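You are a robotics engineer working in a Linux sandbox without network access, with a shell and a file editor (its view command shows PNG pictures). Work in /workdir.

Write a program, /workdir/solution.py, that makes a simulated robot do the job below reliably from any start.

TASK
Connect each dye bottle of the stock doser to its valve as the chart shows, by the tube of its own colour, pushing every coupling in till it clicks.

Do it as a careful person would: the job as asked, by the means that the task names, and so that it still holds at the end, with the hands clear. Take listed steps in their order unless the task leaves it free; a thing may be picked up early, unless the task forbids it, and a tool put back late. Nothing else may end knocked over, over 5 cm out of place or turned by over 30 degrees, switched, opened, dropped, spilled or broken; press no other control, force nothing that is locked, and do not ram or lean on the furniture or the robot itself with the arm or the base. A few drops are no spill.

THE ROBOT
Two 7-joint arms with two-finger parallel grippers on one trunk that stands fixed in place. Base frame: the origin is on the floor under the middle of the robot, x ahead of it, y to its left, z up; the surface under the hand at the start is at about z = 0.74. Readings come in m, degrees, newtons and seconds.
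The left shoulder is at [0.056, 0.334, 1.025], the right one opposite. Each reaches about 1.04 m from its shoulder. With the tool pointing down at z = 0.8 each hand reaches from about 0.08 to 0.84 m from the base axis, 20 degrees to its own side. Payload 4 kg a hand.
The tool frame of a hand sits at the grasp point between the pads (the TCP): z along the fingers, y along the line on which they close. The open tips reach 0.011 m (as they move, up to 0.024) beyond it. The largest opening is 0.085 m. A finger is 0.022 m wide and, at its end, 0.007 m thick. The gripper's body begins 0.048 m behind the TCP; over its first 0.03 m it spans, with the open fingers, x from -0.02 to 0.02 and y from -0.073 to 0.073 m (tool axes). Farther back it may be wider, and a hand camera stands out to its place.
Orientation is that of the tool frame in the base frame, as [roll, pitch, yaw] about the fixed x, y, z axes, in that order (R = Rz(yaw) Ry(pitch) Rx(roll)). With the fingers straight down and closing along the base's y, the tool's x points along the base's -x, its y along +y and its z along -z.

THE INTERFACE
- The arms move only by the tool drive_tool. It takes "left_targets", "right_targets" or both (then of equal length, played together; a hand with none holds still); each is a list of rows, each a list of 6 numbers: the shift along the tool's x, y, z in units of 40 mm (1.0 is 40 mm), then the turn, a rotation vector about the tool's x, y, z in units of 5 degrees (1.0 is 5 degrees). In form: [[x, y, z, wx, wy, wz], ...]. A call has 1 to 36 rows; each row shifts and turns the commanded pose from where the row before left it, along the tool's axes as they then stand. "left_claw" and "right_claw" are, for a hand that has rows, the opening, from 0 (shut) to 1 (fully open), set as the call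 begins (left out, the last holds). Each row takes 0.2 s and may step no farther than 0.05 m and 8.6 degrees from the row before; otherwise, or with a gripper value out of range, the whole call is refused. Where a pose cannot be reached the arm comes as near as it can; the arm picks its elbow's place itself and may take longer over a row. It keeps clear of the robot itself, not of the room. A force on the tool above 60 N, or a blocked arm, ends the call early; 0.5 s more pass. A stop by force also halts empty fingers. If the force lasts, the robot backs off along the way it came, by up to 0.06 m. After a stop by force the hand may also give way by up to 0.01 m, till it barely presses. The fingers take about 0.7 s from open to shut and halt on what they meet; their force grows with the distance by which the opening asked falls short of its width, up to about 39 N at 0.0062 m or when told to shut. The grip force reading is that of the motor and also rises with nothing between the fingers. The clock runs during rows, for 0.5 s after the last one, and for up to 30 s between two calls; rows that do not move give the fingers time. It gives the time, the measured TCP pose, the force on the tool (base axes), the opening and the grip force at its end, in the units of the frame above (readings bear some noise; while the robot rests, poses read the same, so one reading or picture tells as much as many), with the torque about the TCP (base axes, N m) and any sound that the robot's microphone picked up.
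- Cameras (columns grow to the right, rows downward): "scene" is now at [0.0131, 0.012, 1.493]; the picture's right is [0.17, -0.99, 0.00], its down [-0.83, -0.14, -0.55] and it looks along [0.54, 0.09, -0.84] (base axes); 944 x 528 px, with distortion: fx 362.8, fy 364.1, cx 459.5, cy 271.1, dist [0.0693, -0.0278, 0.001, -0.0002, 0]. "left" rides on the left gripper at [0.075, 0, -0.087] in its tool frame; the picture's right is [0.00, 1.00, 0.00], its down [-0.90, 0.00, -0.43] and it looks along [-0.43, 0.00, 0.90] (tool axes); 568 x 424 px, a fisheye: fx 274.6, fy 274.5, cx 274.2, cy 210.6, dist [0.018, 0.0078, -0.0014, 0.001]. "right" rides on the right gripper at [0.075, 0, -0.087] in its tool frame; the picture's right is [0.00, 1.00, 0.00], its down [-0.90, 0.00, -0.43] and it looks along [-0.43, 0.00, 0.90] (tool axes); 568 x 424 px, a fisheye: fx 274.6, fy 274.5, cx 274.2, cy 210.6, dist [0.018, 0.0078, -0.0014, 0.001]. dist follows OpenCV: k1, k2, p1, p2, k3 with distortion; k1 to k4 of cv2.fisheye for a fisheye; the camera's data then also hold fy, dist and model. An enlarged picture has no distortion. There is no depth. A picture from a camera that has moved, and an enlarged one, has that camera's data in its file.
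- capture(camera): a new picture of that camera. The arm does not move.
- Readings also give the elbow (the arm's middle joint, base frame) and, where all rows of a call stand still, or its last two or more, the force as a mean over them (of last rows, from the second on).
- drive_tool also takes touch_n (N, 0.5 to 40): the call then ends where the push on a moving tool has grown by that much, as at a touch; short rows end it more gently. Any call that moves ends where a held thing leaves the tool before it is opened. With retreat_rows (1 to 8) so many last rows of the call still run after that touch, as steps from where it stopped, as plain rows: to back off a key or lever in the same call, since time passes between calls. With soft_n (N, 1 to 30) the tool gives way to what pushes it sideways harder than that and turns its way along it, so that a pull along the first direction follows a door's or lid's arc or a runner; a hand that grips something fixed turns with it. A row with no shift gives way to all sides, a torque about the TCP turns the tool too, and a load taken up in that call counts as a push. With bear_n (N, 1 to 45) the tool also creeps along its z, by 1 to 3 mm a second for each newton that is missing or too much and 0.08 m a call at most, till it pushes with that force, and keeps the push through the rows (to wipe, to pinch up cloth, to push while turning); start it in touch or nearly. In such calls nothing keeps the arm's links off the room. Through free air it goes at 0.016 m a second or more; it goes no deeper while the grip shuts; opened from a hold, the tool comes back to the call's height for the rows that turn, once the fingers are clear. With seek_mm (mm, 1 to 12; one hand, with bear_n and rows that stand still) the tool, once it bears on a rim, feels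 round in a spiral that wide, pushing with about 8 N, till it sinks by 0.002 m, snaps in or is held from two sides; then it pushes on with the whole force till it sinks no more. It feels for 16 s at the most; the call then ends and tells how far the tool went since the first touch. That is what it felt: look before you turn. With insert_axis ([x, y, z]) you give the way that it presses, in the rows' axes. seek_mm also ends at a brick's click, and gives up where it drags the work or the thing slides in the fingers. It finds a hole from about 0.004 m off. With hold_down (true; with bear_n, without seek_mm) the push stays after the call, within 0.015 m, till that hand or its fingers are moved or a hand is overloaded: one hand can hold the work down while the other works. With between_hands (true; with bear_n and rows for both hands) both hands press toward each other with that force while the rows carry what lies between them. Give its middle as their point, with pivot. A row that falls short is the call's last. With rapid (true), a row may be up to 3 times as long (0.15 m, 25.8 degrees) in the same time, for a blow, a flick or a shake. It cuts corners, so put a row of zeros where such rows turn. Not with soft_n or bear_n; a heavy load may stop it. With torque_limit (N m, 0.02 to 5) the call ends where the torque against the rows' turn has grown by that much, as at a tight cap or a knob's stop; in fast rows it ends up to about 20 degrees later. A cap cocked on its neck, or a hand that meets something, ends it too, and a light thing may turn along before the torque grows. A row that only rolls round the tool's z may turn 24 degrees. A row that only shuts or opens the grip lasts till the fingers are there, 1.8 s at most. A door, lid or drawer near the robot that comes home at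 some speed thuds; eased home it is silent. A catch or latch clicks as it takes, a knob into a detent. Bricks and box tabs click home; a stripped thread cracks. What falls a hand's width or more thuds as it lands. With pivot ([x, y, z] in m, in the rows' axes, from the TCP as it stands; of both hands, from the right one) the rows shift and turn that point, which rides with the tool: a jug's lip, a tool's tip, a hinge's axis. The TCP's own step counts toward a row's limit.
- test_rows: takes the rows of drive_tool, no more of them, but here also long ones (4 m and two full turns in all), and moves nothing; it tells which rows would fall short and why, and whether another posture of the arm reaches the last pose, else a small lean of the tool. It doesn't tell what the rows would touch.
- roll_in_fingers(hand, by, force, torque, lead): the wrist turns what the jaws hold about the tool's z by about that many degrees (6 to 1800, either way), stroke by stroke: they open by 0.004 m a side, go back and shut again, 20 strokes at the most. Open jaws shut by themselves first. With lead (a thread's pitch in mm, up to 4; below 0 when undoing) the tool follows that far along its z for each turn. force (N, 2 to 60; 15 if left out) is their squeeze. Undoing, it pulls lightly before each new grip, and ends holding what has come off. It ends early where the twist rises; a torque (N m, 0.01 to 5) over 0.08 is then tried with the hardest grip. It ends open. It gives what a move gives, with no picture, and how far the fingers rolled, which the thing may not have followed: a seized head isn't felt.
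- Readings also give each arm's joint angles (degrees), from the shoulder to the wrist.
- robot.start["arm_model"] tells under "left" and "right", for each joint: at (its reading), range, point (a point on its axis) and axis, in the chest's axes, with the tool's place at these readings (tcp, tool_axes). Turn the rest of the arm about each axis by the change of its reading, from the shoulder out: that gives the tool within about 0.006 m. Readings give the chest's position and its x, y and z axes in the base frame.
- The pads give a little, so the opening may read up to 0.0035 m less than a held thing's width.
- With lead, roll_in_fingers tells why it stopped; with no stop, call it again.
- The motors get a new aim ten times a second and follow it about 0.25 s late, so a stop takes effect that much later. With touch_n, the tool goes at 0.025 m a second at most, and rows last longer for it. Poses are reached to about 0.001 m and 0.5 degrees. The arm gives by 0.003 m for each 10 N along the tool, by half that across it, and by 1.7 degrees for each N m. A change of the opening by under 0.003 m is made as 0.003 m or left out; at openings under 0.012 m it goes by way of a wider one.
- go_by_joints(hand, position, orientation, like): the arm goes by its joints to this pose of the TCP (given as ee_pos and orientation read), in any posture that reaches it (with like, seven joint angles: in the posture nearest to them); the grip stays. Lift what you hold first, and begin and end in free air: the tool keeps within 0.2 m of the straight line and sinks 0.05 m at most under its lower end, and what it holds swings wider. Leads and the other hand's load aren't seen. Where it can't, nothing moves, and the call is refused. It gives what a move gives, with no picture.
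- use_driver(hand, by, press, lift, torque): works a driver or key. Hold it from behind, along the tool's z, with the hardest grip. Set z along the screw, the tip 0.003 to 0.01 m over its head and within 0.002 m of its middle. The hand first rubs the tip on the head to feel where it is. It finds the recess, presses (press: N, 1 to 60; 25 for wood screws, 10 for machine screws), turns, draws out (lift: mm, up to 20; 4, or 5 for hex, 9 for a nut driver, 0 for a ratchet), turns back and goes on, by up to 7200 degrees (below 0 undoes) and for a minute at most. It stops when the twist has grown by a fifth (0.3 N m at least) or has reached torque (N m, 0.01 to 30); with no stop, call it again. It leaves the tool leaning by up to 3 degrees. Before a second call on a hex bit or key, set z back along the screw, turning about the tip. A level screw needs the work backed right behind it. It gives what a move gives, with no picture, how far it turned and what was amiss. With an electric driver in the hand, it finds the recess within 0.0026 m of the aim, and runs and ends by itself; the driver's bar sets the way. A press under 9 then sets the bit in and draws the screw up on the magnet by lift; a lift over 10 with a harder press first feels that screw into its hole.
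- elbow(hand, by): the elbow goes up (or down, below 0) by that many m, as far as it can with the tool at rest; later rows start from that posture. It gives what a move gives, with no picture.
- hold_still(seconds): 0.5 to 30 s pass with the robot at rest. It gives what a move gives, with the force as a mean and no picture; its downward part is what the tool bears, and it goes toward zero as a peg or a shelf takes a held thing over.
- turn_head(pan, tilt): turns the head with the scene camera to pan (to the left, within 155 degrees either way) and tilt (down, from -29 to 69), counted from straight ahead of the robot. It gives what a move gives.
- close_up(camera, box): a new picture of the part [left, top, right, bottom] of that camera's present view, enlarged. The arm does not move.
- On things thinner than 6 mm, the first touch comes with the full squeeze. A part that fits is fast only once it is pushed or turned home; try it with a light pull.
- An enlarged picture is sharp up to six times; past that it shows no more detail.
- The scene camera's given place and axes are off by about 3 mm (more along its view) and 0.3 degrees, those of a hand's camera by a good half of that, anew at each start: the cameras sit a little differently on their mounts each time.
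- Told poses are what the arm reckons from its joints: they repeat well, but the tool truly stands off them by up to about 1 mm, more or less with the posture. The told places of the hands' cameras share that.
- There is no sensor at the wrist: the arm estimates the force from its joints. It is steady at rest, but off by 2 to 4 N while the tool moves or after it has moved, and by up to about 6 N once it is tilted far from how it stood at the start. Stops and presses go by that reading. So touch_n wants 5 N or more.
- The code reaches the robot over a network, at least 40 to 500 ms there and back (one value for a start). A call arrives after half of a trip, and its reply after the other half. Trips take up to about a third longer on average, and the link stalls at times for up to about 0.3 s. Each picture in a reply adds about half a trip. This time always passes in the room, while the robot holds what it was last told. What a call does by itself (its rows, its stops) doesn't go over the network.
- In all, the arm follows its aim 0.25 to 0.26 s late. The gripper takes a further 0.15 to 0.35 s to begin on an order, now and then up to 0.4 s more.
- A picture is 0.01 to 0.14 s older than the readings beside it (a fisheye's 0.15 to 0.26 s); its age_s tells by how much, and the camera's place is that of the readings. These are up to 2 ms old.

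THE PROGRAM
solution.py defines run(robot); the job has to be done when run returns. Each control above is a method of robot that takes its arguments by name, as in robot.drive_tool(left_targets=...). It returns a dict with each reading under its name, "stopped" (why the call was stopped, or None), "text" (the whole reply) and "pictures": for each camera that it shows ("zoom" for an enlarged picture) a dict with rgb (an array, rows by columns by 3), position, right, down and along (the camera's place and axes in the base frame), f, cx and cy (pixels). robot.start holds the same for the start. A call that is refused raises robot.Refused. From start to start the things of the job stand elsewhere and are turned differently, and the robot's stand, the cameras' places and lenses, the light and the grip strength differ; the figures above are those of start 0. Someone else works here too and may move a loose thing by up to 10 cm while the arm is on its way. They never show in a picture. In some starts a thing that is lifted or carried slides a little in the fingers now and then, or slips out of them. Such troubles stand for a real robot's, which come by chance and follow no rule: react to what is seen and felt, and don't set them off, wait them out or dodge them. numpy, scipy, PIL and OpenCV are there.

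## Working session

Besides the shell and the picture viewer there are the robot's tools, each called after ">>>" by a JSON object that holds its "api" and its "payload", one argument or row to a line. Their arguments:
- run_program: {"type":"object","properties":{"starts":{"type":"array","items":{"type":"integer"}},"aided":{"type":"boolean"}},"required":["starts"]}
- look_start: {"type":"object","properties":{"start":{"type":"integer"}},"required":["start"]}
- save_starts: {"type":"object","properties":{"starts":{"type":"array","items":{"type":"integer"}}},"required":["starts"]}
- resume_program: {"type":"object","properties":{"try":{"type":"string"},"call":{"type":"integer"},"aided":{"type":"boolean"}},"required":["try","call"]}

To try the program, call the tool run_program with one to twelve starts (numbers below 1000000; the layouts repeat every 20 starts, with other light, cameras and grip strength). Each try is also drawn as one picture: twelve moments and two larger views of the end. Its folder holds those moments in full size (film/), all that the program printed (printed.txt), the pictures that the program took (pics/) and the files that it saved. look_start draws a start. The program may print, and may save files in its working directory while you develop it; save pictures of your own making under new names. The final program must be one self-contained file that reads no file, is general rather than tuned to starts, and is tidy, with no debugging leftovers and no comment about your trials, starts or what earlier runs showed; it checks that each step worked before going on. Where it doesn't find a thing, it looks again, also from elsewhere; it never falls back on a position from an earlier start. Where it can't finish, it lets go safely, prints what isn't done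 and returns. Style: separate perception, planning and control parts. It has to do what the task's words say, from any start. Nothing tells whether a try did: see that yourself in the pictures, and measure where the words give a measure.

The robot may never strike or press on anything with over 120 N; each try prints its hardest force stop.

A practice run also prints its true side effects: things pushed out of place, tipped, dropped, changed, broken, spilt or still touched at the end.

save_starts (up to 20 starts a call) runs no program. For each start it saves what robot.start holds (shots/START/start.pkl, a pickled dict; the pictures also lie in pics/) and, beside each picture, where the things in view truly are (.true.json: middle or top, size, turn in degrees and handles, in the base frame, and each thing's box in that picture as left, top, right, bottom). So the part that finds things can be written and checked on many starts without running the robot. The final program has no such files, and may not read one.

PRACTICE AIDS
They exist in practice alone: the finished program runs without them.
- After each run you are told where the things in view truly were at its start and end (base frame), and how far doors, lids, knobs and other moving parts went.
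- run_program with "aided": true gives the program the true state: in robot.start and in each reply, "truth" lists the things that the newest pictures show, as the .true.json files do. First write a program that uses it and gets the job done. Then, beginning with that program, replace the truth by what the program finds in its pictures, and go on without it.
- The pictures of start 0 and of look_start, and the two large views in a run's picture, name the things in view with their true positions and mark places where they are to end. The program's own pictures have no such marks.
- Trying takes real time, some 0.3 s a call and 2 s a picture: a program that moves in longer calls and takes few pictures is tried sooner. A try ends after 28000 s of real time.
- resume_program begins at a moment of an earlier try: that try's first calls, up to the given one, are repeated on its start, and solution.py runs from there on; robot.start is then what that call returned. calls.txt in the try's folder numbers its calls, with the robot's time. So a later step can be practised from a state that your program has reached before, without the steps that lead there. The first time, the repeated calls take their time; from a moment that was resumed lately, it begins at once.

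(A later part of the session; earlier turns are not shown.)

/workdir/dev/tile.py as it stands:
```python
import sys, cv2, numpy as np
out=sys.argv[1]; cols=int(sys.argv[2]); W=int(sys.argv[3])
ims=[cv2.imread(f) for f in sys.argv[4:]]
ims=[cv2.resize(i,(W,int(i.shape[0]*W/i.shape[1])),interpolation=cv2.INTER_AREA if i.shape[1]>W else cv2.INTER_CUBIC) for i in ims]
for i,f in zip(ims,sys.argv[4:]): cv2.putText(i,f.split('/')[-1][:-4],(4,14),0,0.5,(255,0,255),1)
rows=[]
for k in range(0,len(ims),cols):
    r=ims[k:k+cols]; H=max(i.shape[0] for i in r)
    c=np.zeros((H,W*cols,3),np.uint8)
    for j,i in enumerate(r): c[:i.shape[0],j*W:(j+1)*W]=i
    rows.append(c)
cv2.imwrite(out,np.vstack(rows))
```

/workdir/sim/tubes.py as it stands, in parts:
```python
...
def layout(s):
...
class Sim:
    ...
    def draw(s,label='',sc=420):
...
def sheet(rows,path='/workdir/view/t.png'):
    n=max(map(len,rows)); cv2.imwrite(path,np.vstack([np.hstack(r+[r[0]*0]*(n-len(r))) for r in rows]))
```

```bash
cd /workdir && cat src/b_see.py src/c_see.py src/d_see.py
```

```text
# ----------------------------------------------------------------------------------------------
# Perception
# ----------------------------------------------------------------------------------------------

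def sample(image, pixels):
    """Bilinear values of an image at an array of (column, row) pixels."""
    flat = np.asarray(pixels, np.float32).reshape(-1, 2)
    count, width = len(flat), 1024
    padded = np.zeros((-(-count // width) * width, 2), np.float32)
    padded[:count] = flat
    values = cv2.remap(image, padded.reshape(-1, width, 2), None, cv2.INTER_LINEAR,
                       borderMode=cv2.BORDER_REPLICATE)
    return values.reshape((-1,) + image.shape[2:])[:count].reshape(
        np.shape(pixels)[:-1] + image.shape[2:])


class Picture:
    """A picture with its camera's model; `shift` corrects the camera's told place."""

    def __init__(self, data, shift=0.0):
        self.rgb = np.asarray(data["rgb"], np.float32)
        self.size = np.array(self.rgb.shape[1::-1])
        self.position = np.array(data["position"], float) + shift
        self.axes = np.stack([data["right"], data["down"], data["along"]], 1).astype(float)
        self.focal = np.array([data["f"], data.get("fy", data["f"])], float)
        self.centre = np.array([data["cx"], data["cy"]], float)
        self.model = data.get("model")
        self.dist = data.get("dist")

    def project(self, points):
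        local = (np.asarray(points) - self.position) @ self.axes
        if self.model == "fisheye":
            radius = np.maximum(np.linalg.norm(local[..., :2], axis=-1, keepdims=True), 1e-9)
            angle = np.arctan2(radius, local[..., 2:])
            bent = angle * (1 + sum(k * angle ** (2 * i + 2) for i, k in enumerate(self.dist)))
            return local[..., :2] / radius * bent * self.focal + self.centre
        flat = local[..., :2] / np.maximum(local[..., 2:], 1e-6)
        if self.dist is not None:
            k1, k2, p1, p2, k3 = self.dist
            x, y = flat[..., 0], flat[..., 1]
            true_r2 = x * x + y * y
            r2 = np.minimum(true_r2, 2.5)
            gain = 1 + k1 * r2 + k2 * r2 ** 2 + k3 * r2 ** 3
            flat = np.stack([x * gain + 2 * p1 * x * y + p2 * (true_r2 + 2 * x * x),
                             y * gain + 2 * p2 * x * y + p1 * (true_r2 + 2 * y * y)], -1)
        return flat * self.focal + self.centre

    def contains(self, pixels, margin=1):
        return np.all((pixels >= margin) & (pixels <= self.size - 1 - margin), -1)

    def colours(self, points):
        return sample(self.rgb, self.project(points))

    def box(self, points):
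        """The part of this picture that shows the points, as close_up takes it."""
        pixels = self.project(points).reshape(-1, 2)
        low = np.clip(pixels.min(0), 0, self.size - 40)
        high = np.clip(pixels.max(0), low + 40, self.size)
        return [int(value) for value in (*low, *high)]


def dye_maps(ratio):
    """How far each pixel has each dye's colour (0 to 1), from its colour over the local white."""
    red, green, blue = np.moveaxis(ratio, -1, 0)
    top = np.maximum(ratio.max(-1), 0.25)
    chroma = (ratio.max(-1) - ratio.min(-1)) / top
    return {"red": ramp((red - np.maximum(green, blue)) / top, 0.22, 0.50),
            "yellow": ramp((np.minimum(red, green) - blue) / top, 0.15, 0.40),
            "blue": ramp((blue - np.maximum(red, green)) / top, 0.15, 0.40),
            "black": ramp(ratio.max(-1), 0.66, 0.42) * ramp(chroma, 0.45, 0.30)}


def dye_of(colour, white):
    """The dye that a patch shows against a white nearby, or None."""
    shares = dye_maps(np.reshape(colour / np.maximum(white, 1), (1, 3)))
    name = max(shares, key=lambda key: shares[key][0])
    return name if shares[name][0] > 0.15 else None


def local_white(rgb, reach):
    """The background's colour, with everything darker and narrower than `reach` pixels gone."""
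    shrink = max(1, reach // 14)
    small = cv2.resize(rgb, None, fx=1 / shrink, fy=1 / shrink, interpolation=cv2.INTER_AREA) + 1
    kernel = cv2.getStructuringElement(cv2.MORPH_ELLIPSE, (reach // shrink | 1,) * 2)
    lowest = small.min(-1, keepdims=True)
    level = cv2.blur(cv2.morphologyEx(lowest, cv2.MORPH_CLOSE, kernel), (3, 3))[..., None]
    plain = np.minimum(lowest / level, 1) ** 12 + 1e-9
    hue = cv2.GaussianBlur(np.concatenate([small / lowest * plain, plain], -1), (0, 0),
                           reach / shrink / 5)
    return np.maximum(cv2.resize(level * hue[..., :3] / hue[..., 3:], rgb.shape[1::-1]), 20)


@dataclass(frozen=True)
class Doser:
    """The middle of the foot of the doser's face, and the heading that leads into its sockets."""
    x: float
    y: float
    heading: float

    @property
    def axes(self):
        return np.stack([unit(self.heading + 90), -unit(self.heading), UP])

    def world(self, local):
        return np.asarray(local) @ self.axes + (self.x, self.y, TABLE_Z)

    def local(self, world):
        return (np.asarray(world) - (self.x, self.y, TABLE_Z)) @ self.axes.T

    def socket(self, slot, out=0.0):
        return self.world((slot, out, SOCKET_HEIGHT))

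    def corners(self, box):
        return self.world(grid(*zip(*box)))


def plug_box(slot):
    """The room that a plugged coupling takes, in the doser's frame."""
    return ((slot - BODY_RADIUS, 0.0, SOCKET_HEIGHT - BODY_RADIUS),
            (slot + BODY_RADIUS, BODY_FRONT - FERRULE_END, SOCKET_HEIGHT + BODY_RADIUS))


def face_ring(slot, radius, count=8):
    turn = np.linspace(0, 2 * np.pi, count, endpoint=False)
    return np.stack([slot + radius * np.cos(turn), 0 * turn,
                     SOCKET_HEIGHT + radius * np.sin(turn)], 1)


def guess_dosers(picture):
    """Likely doser poses, best first, from its row of rings and its blue valve block."""
    ratio = picture.rgb / local_white(picture.rgb, int(picture.focal[0] * 0.05))
    ink = np.clip(1 - ratio.min(-1), 0, 0.7)
    red, _, blue = np.moveaxis(picture.rgb, -1, 0)
    block = np.clip((blue - red) / (blue + 20) / 0.5, 0, 1)
    rings = np.concatenate([face_ring(slot, 0.0115) for slot in BOTTLE_SLOTS])
    bare = grid(np.array(BOTTLE_SLOTS) - 0.026, [0.0], SOCKET_HEIGHT + np.array([-0.01, 0, 0.01]))
    bare = np.concatenate([bare, grid(BOTTLE_SLOTS, [-0.012], [0.066])])
    top = grid(np.array(VALVE_SLOTS[:3]) - 0.024, [-0.015, -0.035, -0.06], [0.09])
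    plate = grid(np.array(VALVE_SLOTS[:3]) - 0.024, [0.0], [0.02, 0.045, 0.07])

    def score(poses):
        origin = np.c_[poses[:, :2], np.full(len(poses), TABLE_Z)][:, None]
        left, out = unit(poses[:, 2] + 90)[:, None], -unit(poses[:, 2])[:, None]

        def values(image, local):
            points = origin + local[:, :1] * left + local[:, 1:2] * out + local[:, 2:] * UP
            return sample(image, picture.project(points))

        each = values(ink, rings).reshape(len(poses), len(BOTTLE_SLOTS), -1).mean(2)
        return (0.5 * (each.mean(1) + each.min(1)) - values(ink, bare).mean(1)
                + 0.3 * (values(block, top).mean(1) - values(block, plate).mean(1)))

    across = span(-0.7, 0.7, 0.004)
    places = grid(span(0.25, 1.0, 0.004), across, [TABLE_Z + SOCKET_HEIGHT])
    redness = sample(ratio[..., 0] - ratio[..., 1], picture.project(places))
    redness = cv2.GaussianBlur(redness.reshape(-1, len(across)), (0, 0), 2.5)
    peaks = np.flatnonzero((redness == ndimage.maximum_filter(redness, 7)) & (redness > 0.04))
    found = []
    for peak in peaks[np.argsort(-redness.ravel()[peaks])][:25]:
        trials = grid(BOTTLE_SLOTS, span(-60, 60, 1.5))
        poses = np.c_[places[peak, :2] - trials[:, :1] * unit(trials[:, 1] + 90)[:, :2],
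                      trials[:, 1]]
        pose, value = climb(score, poses[np.argmax(score(poses))], (0.003, 0.003, 1.0), 3)
        found.append((value, Doser(*pose)))
    return [doser for value, doser in sorted(found, key=lambda item: -item[0]) if value > 0.25]


def find_hole(picture, doser, slot, reach):
    """The pixel of a socket's open hole within `reach` of where it should be, or None."""
    step, half = 0.0004, 0.0064
    if not picture.contains(picture.project(doser.socket(slot)), 6):
        return None
    offsets = span(-reach - half, reach + half, step)
    local = grid(slot + offsets, [0.0], SOCKET_HEIGHT + offsets)
    patch = picture.colours(doser.world(local)).mean(-1).reshape(len(offsets), -1)
    ring = span(-half, half, step)
    radius = np.hypot(*np.meshgrid(ring, ring))
    model = np.clip((radius - 0.003) / 0.0018, 0, 1).astype(np.float32)
    match = cv2.matchTemplate(patch, model, cv2.TM_CCOEFF_NORMED,
                              mask=(radius <= half).astype(np.float32))
    match = np.nan_to_num(match, nan=0.0, posinf=0.0, neginf=0.0)
    row, column = np.unravel_index(np.argmax(match), match.shape)
    window = patch[row:row + len(ring), column:column + len(ring)]
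    rim = np.median(window[(radius > 0.005) & (radius <= half)])
    if match[row, column] < 0.78 or window[radius < 0.002].mean() > 0.75 * rim:
        return None
    middle = len(ring) // 2
    return picture.project(doser.world((slot + offsets[row + middle], 0.0,
                                        SOCKET_HEIGHT + offsets[column + middle])))


def fit_doser(pictures, guess, slots, reach):
    """The doser's pose from the open holes that the pictures show, and how many agree with it."""
    seen = [(picture, slot, find_hole(picture, guess, slot, reach))
            for picture in pictures for slot in slots]
    seen = [item for item in seen if item[2] is not None]
    if not seen:
        return guess, 0

    def misses(pose):
        doser = Doser(*pose)
        return np.array([(picture.project(doser.socket(slot)) - pixel) / picture.focal
                         * np.linalg.norm(doser.socket(slot) - picture.position)
                         for picture, slot, pixel in seen])

    def residuals(pose):
        return np.r_[misses(pose).ravel() / 0.0007, (pose[2] - guess.heading) / 3.0]

    pose = least_squares(residuals, (guess.x, guess.y, guess.heading), loss="soft_l1",
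                         x_scale=(0.001, 0.001, 0.3)).x
    return Doser(*pose), int((np.linalg.norm(misses(pose), axis=1) < 0.002).sum())


def plugged_dye(picture, doser, slot, known):
    """The dye of a coupling that stands out from a socket, or None; `known` is what was put in."""
    if find_hole(picture, doser, slot, 0.004) is not None:
        return None
    table = grid(slot + span(-0.03, 0.03, 0.004), span(0.02, 0.08, 0.01), [0.0])
    white = np.percentile(picture.colours(doser.world(table)), 60, 0)
    votes = Counter(dye_of(np.median(picture.colours(doser.world(
        grid(slot + span(-0.006, 0.006, 0.001), [out], [SOCKET_HEIGHT]))), 0), white)
        for out in span(0.006, 0.036, 0.002))
    return known or next((dye for dye in COLOURS if votes[dye] >= 9), None)


def read_letter(mask):
    """A, B, C or D from the holes in an upright letter's mask, or None."""
    labels, count = ndimage.label(mask, np.ones((3, 3)))
    if not count:
        return None
    sizes = np.bincount(labels.ravel())[1:]
    letter = labels == 1 + np.argmax(sizes)
    letter = letter[ndimage.find_objects(letter.astype(int))[0]]
    holes, _ = ndimage.label(ndimage.binary_fill_holes(letter) & ~letter)
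    holes = [box for index, box in enumerate(ndimage.find_objects(holes), 1)
             if (holes == index).sum() > 0.004 * letter.size]
    height, width = letter.shape
    if len(holes) == 2:
        return "B"
    if len(holes) == 1:
        foot = letter[int(0.88 * height):, int(0.42 * width):int(0.58 * width)]
        return "D" if foot.mean() > 0.5 else "A"
    mouth = letter[int(0.45 * height):int(0.55 * height), width // 2:]
    return "C" if not holes and mouth.size and mouth.mean() < 0.3 else None


def read_sockets(picture, doser):
    """The slots of the bottles by their ring's colour and of the valves by their letter."""
    slots = {}
    for slot in BOTTLE_SLOTS:
        ring = picture.colours(doser.world(face_ring(slot, 0.0115, 16)))
        face = picture.colours(doser.world(face_ring(slot, 0.019, 16)))
        slots[dye_of(np.median(ring, 0), np.median(face, 0))] = slot
    across, down = span(0.016, -0.016, -0.0004), span(0.083, 0.046, -0.0004)
    for slot in VALVE_SLOTS:
        local = grid(down, [0.0], slot + across)[:, ::-1]
        patch = picture.colours(doser.world(local)).mean(-1).reshape(len(down), -1)
        slots[read_letter(patch < np.percentile(patch, [3, 70]).mean())] = slot
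    slots.pop(None, None)
    return slots


def read_chart(picture, doser):
    """The valve's letter for each dye, from the blue tiles and the coloured links above them."""
    across, down = span(0.36, -0.36, -0.0008), span(0.36, 0.02, -0.0008)
    points = doser.world(grid(down, [-0.24], across)[:, ::-1])
    sheet = picture.colours(points).reshape(len(down), -1, 3)
    white = local_white(sheet, 90)
    ratio = sheet / white
    labels, _ = ndimage.label(ndimage.binary_opening(ratio[..., 2] - ratio[..., 0] > 0.18,
                                                     np.ones((3, 3))))
    plan = {}
    for index, (rows, columns) in enumerate(ndimage.find_objects(labels), 1):
        tile = split_tile(labels[rows, columns] == index)
        if tile is None:
            continue
        corners = tile + (columns.start, rows.start)
        square = np.float32([(0, 0), (80, 0), (80, 80), (0, 80)]) + (0, 110)
        flat = cv2.warpPerspective(sheet, cv2.getPerspectiveTransform(np.float32(corners),
                                                                      np.float32(square)), (80, 190))
        face = flat[116:184, 6:74, 0]
        letter = read_letter(face > np.percentile(face, [20, 95]).mean())
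        paper = np.median(flat[40:100, np.r_[2:14, 66:78]].reshape(-1, 3), 0)
        link = flat[50:100, 28:52]
        link = link[np.arange(len(link)), link.min(-1).argmin(1)]
        dye = dye_of(np.median(link, 0), paper)
        if letter and dye:
            plan.setdefault(dye, set()).add(letter)
    return {dye: letters.pop() for dye, letters in plan.items() if len(letters) == 1}


def split_tile(mask):
    """The corners (clockwise from top left) of the lettered tile at the foot of a blob, or None."""
    if min(mask.shape) < 30:
        return None
    filled = ndimage.binary_fill_holes(mask)
    solid = cv2.morphologyEx(np.pad(filled, 14).astype(np.uint8), cv2.MORPH_OPEN,
                             np.ones((27, 27), np.uint8))[14:-14, 14:-14]
    labels, count = ndimage.label(solid)
    if not count:
        return None
    lowest = labels == 1 + np.argmax([box[0].stop for box in ndimage.find_objects(labels)])
    if not 0.1 < (lowest & ~mask).sum() / lowest.sum() < 0.6:
        return None
    points = np.argwhere(lowest)[:, ::-1].astype(float)
    corners = np.array([points[np.argmax(points @ way)]
                        for way in ((-1, -1), (1, -1), (1, 1), (-1, 1))])
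    sides = np.linalg.norm(corners - np.roll(corners, 1, 0), axis=1)
    return corners if sides.max() < min(1.7 * sides.min(), 130) else None


@dataclass(frozen=True, eq=False)
class Coupling:
    """A coupling: the middle of its body and the heading of its pin."""
    colour: str
    centre: np.ndarray
    heading: float
    score: float = 1.0

    def at(self, along, aside=0.0):
        return (self.centre + np.multiply.outer(along, unit(self.heading))
                + np.multiply.outer(aside, unit(self.heading + 90)))

    def local(self, points):
        """How far points lie along its axis and beside it."""
        offset = np.asarray(points)[..., :2] - self.centre[:2]
        return offset @ unit(self.heading)[:2], offset @ unit(self.heading + 90)[:2]

    def top(self, points):
        """The height of its upper side over the table at these points, zero beside it."""
        along, aside = self.local(points)
        radius = np.select([along < FERRULE_END, along < BODY_REAR, along < BODY_FRONT,
                            along < PIN_TIP], [0, FERRULE_RADIUS, BODY_RADIUS, PIN_RADIUS])
        depth = radius ** 2 - aside ** 2
        return np.where(depth > 0, BODY_RADIUS + np.sqrt(np.abs(depth)), 0.0)


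class TableView:
    """A picture redrawn as seen from straight above, in the plane of the lying couplings' axes.

    `blockers` are sets of points whose hulls hide the table from the camera.
    """
    LEVEL = TABLE_Z + BODY_RADIUS

    def __init__(self, picture, middle, half, step, blockers):
        self.camera = picture.position
        self.step, self.origin = step, np.asarray(middle[:2]) - half
        xs, ys = (np.arange(0, 2 * extent, step) for extent in np.broadcast_to(half, 2))
        self.points = (grid(xs, ys, [self.LEVEL]) + (*self.origin, 0)).reshape(len(xs), len(ys), 3)
        pixels = picture.project(self.points)
        self.rgb = sample(picture.rgb, pixels)
        white = local_white(self.rgb, int(0.044 / step))
        self.ratio = self.rgb / white
        self.valid = picture.contains(pixels) & ~self._hidden(blockers)
        lit = white.max(-1) > 0.3 * np.median(white.max(-1)[self.valid])
        self.dyes = {colour: share * (self.valid & lit)
                     for colour, share in dye_maps(self.ratio).items()}

    def _hidden(self, blockers):
        hidden = np.zeros(self.rgb.shape[:2], np.uint8)
        for points in blockers:
            lowered = np.minimum(points, (np.inf, np.inf, self.camera[2] - 0.02))
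            outline = self.cells(self.along_rays(lowered, self.LEVEL))
            cv2.fillConvexPoly(hidden, cv2.convexHull(np.int32(outline)), 1)
        return cv2.dilate(hidden, np.ones((int(0.008 / self.step) | 1,) * 2, np.uint8)) > 0

    def along_rays(self, points, height):
        """Where the camera's rays through these points pass a given height."""
        rays = points - self.camera
        return self.camera + rays * (height - self.camera[2]) / rays[..., 2:]

    def cells(self, points):
        return ((np.asarray(points)[..., :2] - self.origin) / self.step)[..., ::-1]

    def read(self, image, points):
        return sample(np.asarray(image, np.float32), self.cells(points))

    def coupling_score(self, colour):
        """A function that tells how well poses (x, y, heading) fit a coupling of this colour."""
        dye = self.dyes[colour]
        tint = np.clip(sum(self.dyes.values()), 0, 1)
        grey = cv2.GaussianBlur(self.ratio.mean(-1), (0, 0), 0.0005 / self.step)
        slopes = [cv2.Sobel(grey, cv2.CV_32F, *way) / (8000 * self.step)
                  for way in ((0, 1), (1, 0))]
        body = grid(span(-0.011, 0.014, 0.005), span(-0.0075, 0.0075, 0.00375))
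        flanks = grid(span(-0.009, 0.009, 0.006), [-0.011, -0.0097, 0.0097, 0.011])
        ends = np.r_[grid([0.0195, 0.021], [-0.006, 0.0, 0.006]),
                     grid([-0.0165, -0.018], [-0.007, 0.007]), [(-0.0185, 0.0)] * 2]
        pin = grid(span(0.023, 0.043, 0.004), [0.0])
        pin_sides = grid(span(0.023, 0.041, 0.003), [-0.003, -0.001, 0.001, 0.003])
        tube = grid(span(-0.037, -0.025, 0.004), [-0.001, 0.001])

        def score(poses):
            ahead, left = unit(poses[:, 2])[:, None, :2], unit(poses[:, 2] + 90)[:, None, :2]

            def values(image, model):
                return self.read(image, poses[:, None, :2] + model[:, :1] * ahead
                                 + model[:, 1:] * left)

            sideways = sum(values(slope, pin_sides) * left[..., axis]
                           for axis, slope in enumerate(slopes))
            streaks = np.abs(np.median(sideways.reshape(len(poses), -1, 4), 1)).mean(1)
            return (values(dye, body).mean(1) - 0.45 * values(dye, flanks).mean(1)
                    - 0.45 * values(dye, ends).mean(1) + 0.3 * values(dye, tube).mean(1)
                    - 0.2 * values(tint, pin).mean(1) + 0.25 * np.minimum(streaks / 0.08, 1))

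        return score

    def couplings(self, colour, count):
        """Up to `count` couplings of a colour that lie in view, best first."""
        filled = cv2.GaussianBlur(self.dyes[colour], (0, 0), 0.004 / self.step)
        stride = max(1, round(0.002 / self.step))
        filled, points = filled[::stride, ::stride].ravel(), self.points[::stride, ::stride]
        order = np.argsort(-filled)[:min(1500, (filled > 0.6).sum())]
        if not len(order) or not count:
            return []
        score = self.coupling_score(colour)
        turns = np.arange(-180.0, 180.0, 10.0)
        poses = np.c_[np.repeat(points.reshape(-1, 3)[order, :2], len(turns), 0),
                      np.tile(turns, len(order))]
        values = score(poses)
        found = []
        while len(found) < count and values.max() > 0.6:
            first = np.argmax(values)
            pose, value = climb(score, poses[first], (0.001, 0.001, 3.0), 3)
            coupling = Coupling(colour, np.r_[pose[:2], self.LEVEL], wrap(pose[2]), value)
            along, aside = coupling.local(poses)
            values[first] = values[(np.abs(along) < 0.024) & (np.abs(aside) < 0.013)] = 0
            if value > 0.8:
                found.append(coupling)
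        return found

    def trace(self, coupling):
        """Points 5 mm apart along the tube that leaves a coupling, as far as it can be followed."""
        dye = cv2.GaussianBlur(self.dyes[coupling.colour], (0, 0), 0.0012 / self.step)
        others = np.float32(sum(share for colour, share in self.dyes.items()
                                if colour != coupling.colour) > 0.5)
        bends, strides = grid(span(-36, 36, 3), span(-24, 24, 12)).T, span(0.004, 0.02, 0.004)
        point = self.along_rays(coupling.at(FERRULE_END - 0.005), self.LEVEL)
        heading, path, unseen = coupling.heading + 180, [point], 0
        while len(path) * 0.005 < TUBE_LENGTH - 0.01 and unseen < 6:
            ways = heading + bends[0][:, None] + bends[1][:, None] * (strides - 0.004) / 0.016
            probes = point + np.cumsum(0.004 * unit(ways), 1)
            fit = (self.read(dye, probes) + 0.3 * self.read(others, probes)).mean(1)
            heading += bends[0][np.argmax(fit - 0.003 * np.abs(bends[0])
                                          - 0.002 * np.abs(bends[1]))]
            point = point + 0.005 * unit(heading)
            unseen = 0 if self.read(dye, point) > 0.3 else unseen + 1
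            path.append(point)
        return np.array(path[:len(path) - unseen])

    def tubes(self, couplings):
        """The mask of the tubes, without these couplings' bodies and the shadows beside things."""
        tinted = sum(self.dyes[colour] for colour in COLOURS if colour != "black") > 0.5
        smooth = cv2.GaussianBlur(self.ratio, (0, 0), 0.0007 / self.step)
        dark = (self.dyes["black"] > 0.9) & (smooth[..., 2] > 1.01 * smooth[..., 0])
        dark &= ~ndimage.binary_dilation(tinted, iterations=round(0.002 / self.step))
        mask = ndimage.binary_opening(tinted | dark, np.ones((round(0.002 / self.step),) * 2))
        for coupling in couplings:
            along, aside = coupling.local(self.points)
            mask &= ~((np.abs(along - 0.001) < 0.021) & (np.abs(aside) < 0.011))
        return mask


@dataclass(frozen=True)
class Scene:
    """What lies on the table: loose couplings, plugged ones by slot, and the tubes from each."""
    view: TableView
    loose: list
    plugged: dict
    traces: dict

    def ends(self, colour):
        return [end for end in (*self.loose, *self.plugged.values()) if end.colour == colour]

    def partner(self, coupling):
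        return next((end for end in self.ends(coupling.colour) if end is not coupling), None)


def read_scene(picture, doser, known, blockers):
    """The scene that a picture of the table shows; `known` has the dyes put into the sockets."""
    dyes = {slot: plugged_dye(picture, doser, slot, known.get(slot)) for slot in SLOTS}
    plugged = {slot: Coupling(dye, doser.socket(slot, BODY_FRONT), doser.heading)
               for slot, dye in dyes.items() if dye}
    view = TableView(picture, doser.world((-0.04, 0.2, 0)), np.array([0.32, 0.47]), 0.001,
                     blockers + doser_blockers(doser, plugged))
    loose = [coupling for colour in COLOURS
             for coupling in view.couplings(colour, max(0, 2 - list(dyes.values()).count(colour)))]
    return Scene(view, loose, plugged,
                 {end: view.trace(end) for end in (*loose, *plugged.values())})


def doser_blockers(doser, plugged):
    return [doser.corners(box) for box in (*DOSER_BOXES, *map(plug_box, plugged))]


def camera_aside(picture, pose):
    """How far beside its told place a hand camera stands, from the symmetry of the fingers."""
    step = 0.0002
    across, along = span(-0.045, 0.045, step), span(-0.004, FINGER_TIP, step)
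    patch = picture.colours(pose.world(grid([PAD_HALF_WIDTH], across, along)))
    patch = np.log(patch.max(-1) + 10).reshape(len(across), -1)
    slope = np.clip(ndimage.gaussian_filter(patch, 1.5, order=(1, 0)), -0.05, 0.05)
    middle, reach = len(across) // 2, int(0.038 / step)
    shifts = np.arange(-30, 31)
    windows = [slope[middle + shift - reach:middle + shift + reach + 1] for shift in shifts]
    return -step * shifts[np.argmin([(window * window[::-1]).sum() for window in windows])]


def read_hold(picture, pose, hold, colour):
    """How far a held coupling lies ahead of where it is thought to be, and how far its pin dips.

    Three edges cross its middle line: tube to ferrule, ferrule to body, and body to pin.
    The third value tells how clear the faintest of them is.
    """
    edges = np.array([(-0.022, TUBE_RADIUS), (-0.014, FERRULE_RADIUS), (0.0132, 0.0075)])
    level = Rotation.from_euler("y", -hold.lean, degrees=True).as_matrix() * (-1, 1, -1)

    def points(along, aside, up):
        return pose.world(hold.offset + np.stack([along, aside, up], -1) @ level)

    line = picture.project(points(*grid(span(-0.045, 0.045, 0.0001), span(-0.0012, 0.0012, 0.0004),
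                                        [0.005]).T)).reshape(-1, 7, 2)
    rgb = np.log(sample(picture.rgb, line).mean(1) + 12)
    grey = rgb.min(-1) - (colour != "black") * rgb.max(-1)
    slope = ndimage.gaussian_filter1d(grey, 4, order=1) * 10
    ahead, dip = grid(span(-0.012, 0.012, 0.0002), np.radians(span(-24, 24, 1))).T[..., None]
    along = ahead + edges[:, 0] * np.cos(dip) + edges[:, 1] * np.sin(dip)
    up = edges[:, 1] * np.cos(dip) - edges[:, 0] * np.sin(dip)
    steps = np.interp(picture.project(points(along, 0 * up, up))[..., 1], line[:, 3, 1], slope)
    steps *= (1, -1, 1)
    best = np.argmax(np.tanh(steps / 0.6).sum(1))
    return ahead[best, 0], np.degrees(dip[best, 0]), steps[best].min()
```

View /workdir/start0/pics/000_scene.png

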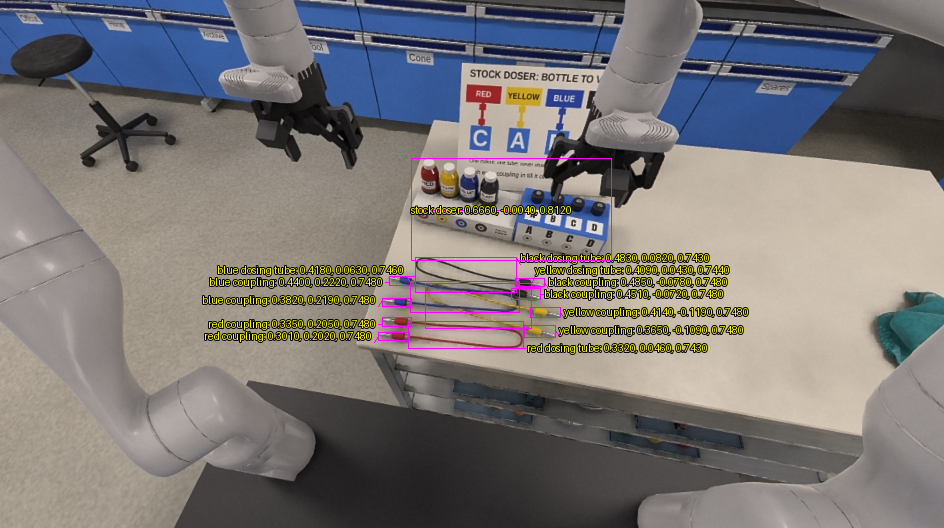

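```bash
cd /workdir && cat dev/ld.py dev/t_scene.py dev/debug_tail.py dev/brief.py dev/sheet.py; ls runs; ls shots/0 shots/0/pics; cat shots/0/pics/000_scene.true.json | head -c 2500
```

```text
import glob, pickle, time, numpy as np, cv2, json, os
def lib(upto='z'):
    src=''.join(open(f).read() for f in sorted(glob.glob('/workdir/src/*.py')))
    open('/workdir/dev/lib_all.py','w').write(src)
    import importlib, lib_all; return importlib.reload(lib_all)
def survey(s): return pickle.load(open(f'/workdir/runs/010_start{s}/survey.pkl','rb'))
def truth(s): return json.load(open(f'/workdir/shots/{s}/pics/000_scene.true.json'))['things']
def loadpic(f):
    c={k:(np.array(v) if isinstance(v,list) else v) for k,v in json.load(open(f[:-4]+'.json')).items()}
    c['rgb']=cv2.imread(f)[:,:,::-1].copy(); return c
from ld import *; L=lib(); ims=[]
from collections import Counter
links={'red':(0.21,-0.1615),'yellow':(0.158,-0.0655),'blue':(0.106,-0.2095),'black':(0.054,-0.1135)}
for s in range(10):
    o=survey(s); t=time.time()
    g=L.guess_dosers(L.Picture(o['scene']))
    d,n=L.fit_doser([L.Picture(o['chart'])],g[0],L.SLOTS,0.012); t=time.time()
    S=L.read_scene(L.Picture(o['table']),d,[]); t1=time.time()
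    R=L.rank_couplings(S,d,links,Counter()); t2=time.time()
    tubes=S.view.tubes(S.loose)
    print(s,S.plugged,[(c.colour[:3],sl,round(L.best_grasp(L.BY_BODY,c,S.loose,S.view,tubes).cost,1),L.crossings_over(c.colour,S)) for c,sl in R],round(t1-t,1),round(t2-t1,1))
    P=L.resting_places(R[0][0],S,d,L.known_table(S,d),R[0][0].centre,[(0,0)]); 
    im=S.view.rgb.copy(); im[tubes]=(0,255,0)
    ims.append(cv2.resize(np.uint8(im[::-1,::-1,::-1]),None,fx=0.75,fy=0.75,interpolation=cv2.INTER_AREA))
print(time.time()-t2)
ims+=[ims[0]*0]*2
cv2.imwrite('../view/t.png',np.vstack([np.hstack(ims[3*i:3*i+3]) for i in range(4)]))


# ---------------- development only ----------------
import pickle as _pk, traceback as _tb, time as _time
_LOG = []
class _Proxy:
    def __init__(s, robot):
        s._r = robot; s.start = robot.start; s.Refused = robot.Refused; s.n = 0; s.truth = []; s._d = None
    def __getattr__(s, name):
        def call(**kw):
            try:
                r = getattr(s._r, name)(**kw)
            except s.Refused as e:
                _LOG.append((name, kw, e.args)); print('REFUSED', name, e); raise
            s.n += 1
            q = {k: v for k, v in r.items() if k != 'pictures'}
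            q['pictures'] = {c: {k: v for k, v in p.items() if k != 'rgb'} for c, p in (r.get('pictures') or {}).items()}
            _LOG.append((name, kw, q))
            if r.get('truth'):
                s.truth = r['truth']
                for t in s.truth:
                    if t['name'] == 'stock doser' and (t['centre'], t['yaw']) != getattr(s, '_d', None):
                        s._d = t['centre'], t['yaw']; _note(f'  #{s.n} doser truth {s._d}')
            if name in ('drive_tool', 'go_by_joints'):
                ex = [l for l in r['text'].split('\n') if not l.startswith(('left', 'right', 'chest', 'head', 'time'))]
                if ex or r['stopped']: _note(f'  #{s.n} t={r["time_s"]} {r["stopped"]} {ex}')
            return r
        return call
_NOTES = []
def _note(t): _NOTES.append(t)
def _fmt(x):
    if isinstance(x, Coupling): return f'{x.colour}({x.centre[0]:.3f},{x.centre[1]:.3f},{x.heading:.0f},s{x.score:.2f})'
    if isinstance(x, Grasp): return f'G({x.style.along},a{x.aside*1e3:.1f},o{x.opening*1e3:.0f},c{x.cost:.2f})'
    if isinstance(x, Hold): return f'H({x.offset[0]*1e3:.1f},{x.offset[2]*1e3:.1f},{x.lean:.1f})'
    if isinstance(x, Pose): return f'P({x.position[0]:.4f},{x.position[1]:.4f},{x.position[2]:.4f},{x.heading:.1f},{x.lean:.1f})'
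    if isinstance(x, (list, tuple)): return '[' + ' '.join(map(_fmt, x)) + ']'
    if isinstance(x, Picture): return 'pic'
    if isinstance(x, Step): return f'<{x.kind} {_fmt(x.coupling)} {x.slot}>'
    if isinstance(x, Doser): return f'D({x.x:.4f},{x.y:.4f},{x.heading:.2f})'
    if isinstance(x, np.ndarray): return str(np.round(x, 4))
    if isinstance(x, float): return f'{x:.4g}'
    return str(x)
def _trace(cls, name, after=None):
    f = getattr(cls, name)
    def g(self, *a, **k):
        n0 = _P.n
        try:
            r = f(self, *a, **k)
        except Trouble as e:
            _note(f'#{n0}-{_P.n} {name}{_fmt(a)} TROUBLE {e} ' + (after(self, a, None) if after else '')); raise
        _note(f'#{n0}-{_P.n} {name}{_fmt(a)} -> {_fmt(r)} ' + (after(self, a, r) if after else ''))
        return r
    setattr(cls, name, g)
def _err(c):
    T = [t['centre'] for t in _P.truth if t['name'] == c.colour + ' coupling']
    if not T: return ''
    t = min(T, key=lambda t: level_distance(t, c.at(0.0115))); al, sd = c.local(t)
    return f'err(along {1e3*(0.0115-al):.1f} aside {-1e3*sd:.1f} z {t[2]})'
def _hand(self, a, r):
    h = a[0]; R = self.arms.reading
    return f'{_fmt(self.arms.pose(h))} w{R[h+"_width"]} g{R[h+"_grip_force"]} F{R[h+"_contact_force"]} t{R["time_s"]}'
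for _n, _a in dict(
        find_doser=lambda s, a, r: _fmt(s.doser),
        measure_doser=lambda s, a, r: _fmt(s.doser) + _fmt(list(s.eyes.offsets.values())) + str([(t["centre"], t["yaw"]) for t in _P.truth if t["name"] == "stock doser"]),
        survey=lambda s, a, r: f'plugged {sorted(s.scene.plugged)} ' + ' '.join(_fmt(c) + f'L{len(s.scene.traces[c])}' for c in s.scene.loose) if s.scene else '',
        look_down=lambda s, a, r: _err(r[0]) if r else '', choose_hand=None, pick=_hand, carry=_hand, lay_down=_hand, plug_in=_hand, push_home=_hand).items():
    if hasattr(Job, _n): _trace(Job, _n, _a)
for _n in getattr(Job, '__dict__', {}).copy():
    if _n in ('push_on', 'check_hold', 'pull_tube', 'drag', 'let_go', 'recover'): _trace(Job, _n, _hand)
_run = run
def run(robot):
    global _P
    _P = _Proxy(robot); t = _time.process_time()
    try:
        _run(_P)
    except Exception:
        _tb.print_exc(); print('CRASH')
    finally:
        _note(f'cpu {_time.process_time()-t:.0f}')
        if type(robot).__name__ != 'Replay':
            _pk.dump(({k: v for k, v in robot.start.items() if k != 'pictures'}, _LOG), open('log.pkl', 'wb'))
            open('notes.txt', 'w').write('\n'.join(_NOTES) + '\n')
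# usage: brief.py RUNGLOB ; one short line for each step
import sys,glob,re
for d in sorted(glob.glob(f'/workdir/runs/{sys.argv[1]}'),key=lambda d:(d.split('_')[0],int(d.split('start')[1]))):
    out=[]
    try: lines=open(d+'/notes.txt').read().split('\n')
    except Exception: print(d,'no notes'); continue
    n=0;t=''
    for l in lines:
        m=re.search(r'survey\[\].*plugged \[(.*?)\] (.*)',l)
        if m:
            n+=1; p=len(m[1].split(',')) if m[1] else 0; k=m[2].count('(')
            if p+k!=8: out.append(f'<s{n}: {p}+{k}>')
        m=re.search(r'^#(\d+).*choose_hand\[<(\w+) (\w+)\(.*? (\S+)>\] -> (.*)',l)
        if m:
            c=m[5].strip(' []').split()
            sl={'0.21':'bot','0.158':'bot','0.106':'bot','0.054':'bot','None':''}.get(m[4],'val')
            out.append(f'| {n}:{m[2] if m[2]!="plug" else ""}{m[3][:3]}{sl} '+('NONE' if c[0]=='None' else c[0][0].upper()+('' if c[2]=='True' else '(via)')))
        m=re.search(r' (\w+)\[.*TROUBLE (.*?) (P\(|$)',l+' ')
        if m and m[1]!='plug_in' or m and not out[-1].startswith('!'): out.append('!'+m[2][:45].strip())
        if re.search(r' plug_in\[.*-> None',l): out.append('ok')
        if re.search(r' lay_down\[.*-> None',l): out.append('laid')
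        m=re.search(r' t(\d+)\.\d$',l)
        if m: t=m[1]
        if 'doser truth' in l and n: out.append('DOSER'+l.split('truth')[1].replace(' ',''))
    print('==',d.split('/')[-1],f't={t}',' '.join(out)); print('   ',open(d+'/printed.txt').read().strip().split('\n')[-1][:200])
# usage: sheet.py RUN KIND [COLS WIDTH] ; KIND: survey | hover | hand | all
import sys, glob, json, subprocess
run,kind=sys.argv[1:3]; cols,w=(sys.argv[3:5]+['3','620'])[:2] if len(sys.argv)>3 else ('3','620')
fs=[]
for f in sorted(glob.glob(f'/workdir/runs/{run}/pics/*.png')):
    c=json.load(open(f[:-4]+'.json')); z=c['position'][2]
    k='survey' if z>1.3 and 'zoom' in f else 'full' if z>1.3 else 'hand' if 'zoom' in f else 'hover'
    if '000_' not in f and kind in (k,'all'): fs.append(f)
if len(sys.argv)>5: fs=eval('fs['+sys.argv[5]+']')
subprocess.run(['python','/workdir/dev/tile.py','/workdir/view/t.png',cols,w]+fs)
002_start0
003_start0
004_start0
005_start0
006_start0
007_start0
008_start0
009_start1
009_start2
009_start3
009_start8
010_start0
010_start1
010_start2
010_start3
010_start4
010_start5
010_start6
010_start7
010_start8
010_start9
011_start0
011_start3
011_start5
011_start7
012_start0
012_start3
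012_start5
012_start6
012_start7
012_start8
013_start0
013_start1
013_start3
013_start5
013_start7
013_start8
shots/0:
pics
start.pkl

shots/0/pics:
000_left.json
000_left.png
000_left.true.json
000_right.json
000_right.png
000_right.true.json
000_scene.json
000_scene.png
000_scene.true.json
{"time_s": 0.0, "things": [{"name": "red dosing tube", "centre": [0.332, 0.046, 0.743], "corners": [[0.331, -0.071, 0.742], [0.353, -0.069, 0.742], [0.338, 0.174, 0.748], [0.304, 0.171, 0.748]], "top_z": 0.748, "box": [408, 321, 523, 348]}, {"name": "red coupling", "centre": [0.301, 0.202, 0.748], "size": [0.017, 0.017, 0.066], "yaw": 80.0, "tilt": 90, "foot_top_z": [0.74, 0.757], "box": [378, 332, 409, 340]}, {"name": "red coupling", "centre": [0.335, 0.205, 0.748], "size": [0.017, 0.017, 0.066], "yaw": 77.0, "tilt": 90, "foot_top_z": [0.74, 0.757], "box": [382, 317, 411, 326]}, {"name": "yellow dosing tube", "centre": [0.409, 0.043, 0.744], "corners": [[0.415, -0.088, 0.749], [0.441, 0.154, 0.742], [0.416, 0.156, 0.742], [0.368, -0.078, 0.748]], "top_z": 0.749, "box": [425, 283, 531, 328]}, {"name": "yellow coupling", "centre": [0.414, -0.119, 0.748], "size": [0.017, 0.017, 0.066], "yaw": 45.0, "tilt": 89, "foot_top_z": [0.739, 0.758], "box": [530, 307, 560, 317]}, {"name": "yellow coupling", "centre": [0.365, -0.109, 0.748], "size": [0.017, 0.017, 0.066], "yaw": -22.0, "tilt": 90, "foot_top_z": [0.74, 0.757], "box": [524, 325, 555, 337]}, {"name": "blue dosing tube", "centre": [0.418, 0.063, 0.746], "corners": [[0.416, -0.054, 0.742], [0.442, -0.049, 0.743], [0.439, 0.191, 0.749], [0.384, 0.188, 0.749]], "top_z": 0.749, "box": [410, 281, 519, 312]}, {"name": "blue coupling", "centre": [0.382, 0.219, 0.748], "size": [0.017, 0.017, 0.066], "yaw": -25.0, "tilt": 89, "foot_top_z": [0.739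, 0.758], "box": [382, 298, 411, 306]}, {"name": "blue coupling", "centre": [0.44, 0.222, 0.748], "size": [0.017, 0.017, 0.066], "yaw": -29.0, "tilt": 89, "foot_top_z": [0.739, 0.758], "box": [389, 276, 415, 285]}, {"name": "black dosing tube", "centre": [0.483, 0.082, 0.743], "corners": [[0.485, -0.047, 0.748], [0.511, 0.195, 0.742], [0.485, 0.195, 0.742], [0.455, -0.041, 0.748]], "top_z": 0.748, "box": [415, 257, 516, 292]}, {"name": "black coupling", "centre": [0.485, -0.078, 0.748], "size": [0.017, 0.017, 0.066], "yaw": -17.0, "tilt": 90, "foot_top_z": [0.74, 0.757], "box": [515, 278, 544, 286]}, {"name": "black coupling", "centre": [0.451, -0.072, 0.748], "size": [0.017, 0.017, 0.066], "yaw": -136.0, "tilt": 90, "foot_top_z": [0.74, 0.757], "box": [511, 288, 540, 299]}, {"name": "stock doser", "centre": [0.666, -0.004, 0.812], "size": [0.48, 0.12, 0.144], "yaw": -96.0, "tilt": 0, "foot_top_z": [0.74, 0.884], "box": [411, 158, 611, 260]}]}
```

```bash
cd /workdir/sim && cat > l20.py <<'E'
from tubes import *
from multiprocessing import Pool
def job(s):
    S=Sim(layout(s),EI=4e-4); return S.draw(str(s))
if __name__=='__main__':
    f=Pool(2).map(job,range(20)); sheet([f[i:i+5] for i in range(0,20,5)])
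E
time python l20.py
```

```text
multiprocessing.pool.RemoteTraceback: 
"""
Traceback (most recent call last):
  File "/workdir/sim/l20.py", line 4, in job
    S=Sim(layout(s),EI=4e-4); return S.draw(str(s))
          ~~~~~~^^^
  File "/workdir/sim/tubes.py", line 10, in layout
    D=[t for t in T if t['name']=='stock doser'][0]; h=D['yaw']+90
      ~~~~~~~~~~~~~~~~~~~~~~~~~~~~~~~~~~~~~~~~~~^^^
IndexError: list index out of range
"""

The above exception was the direct cause of the following exception:

Traceback (most recent call last):
  File "/workdir/sim/l20.py", line 6, in <module>
    f=Pool(2).map(job,range(20)); sheet([f[i:i+5] for i in range(0,20,5)])
IndexError: list index out of range

real	0m9.172s
user	0m16.250s
sys	0m0.181s
```

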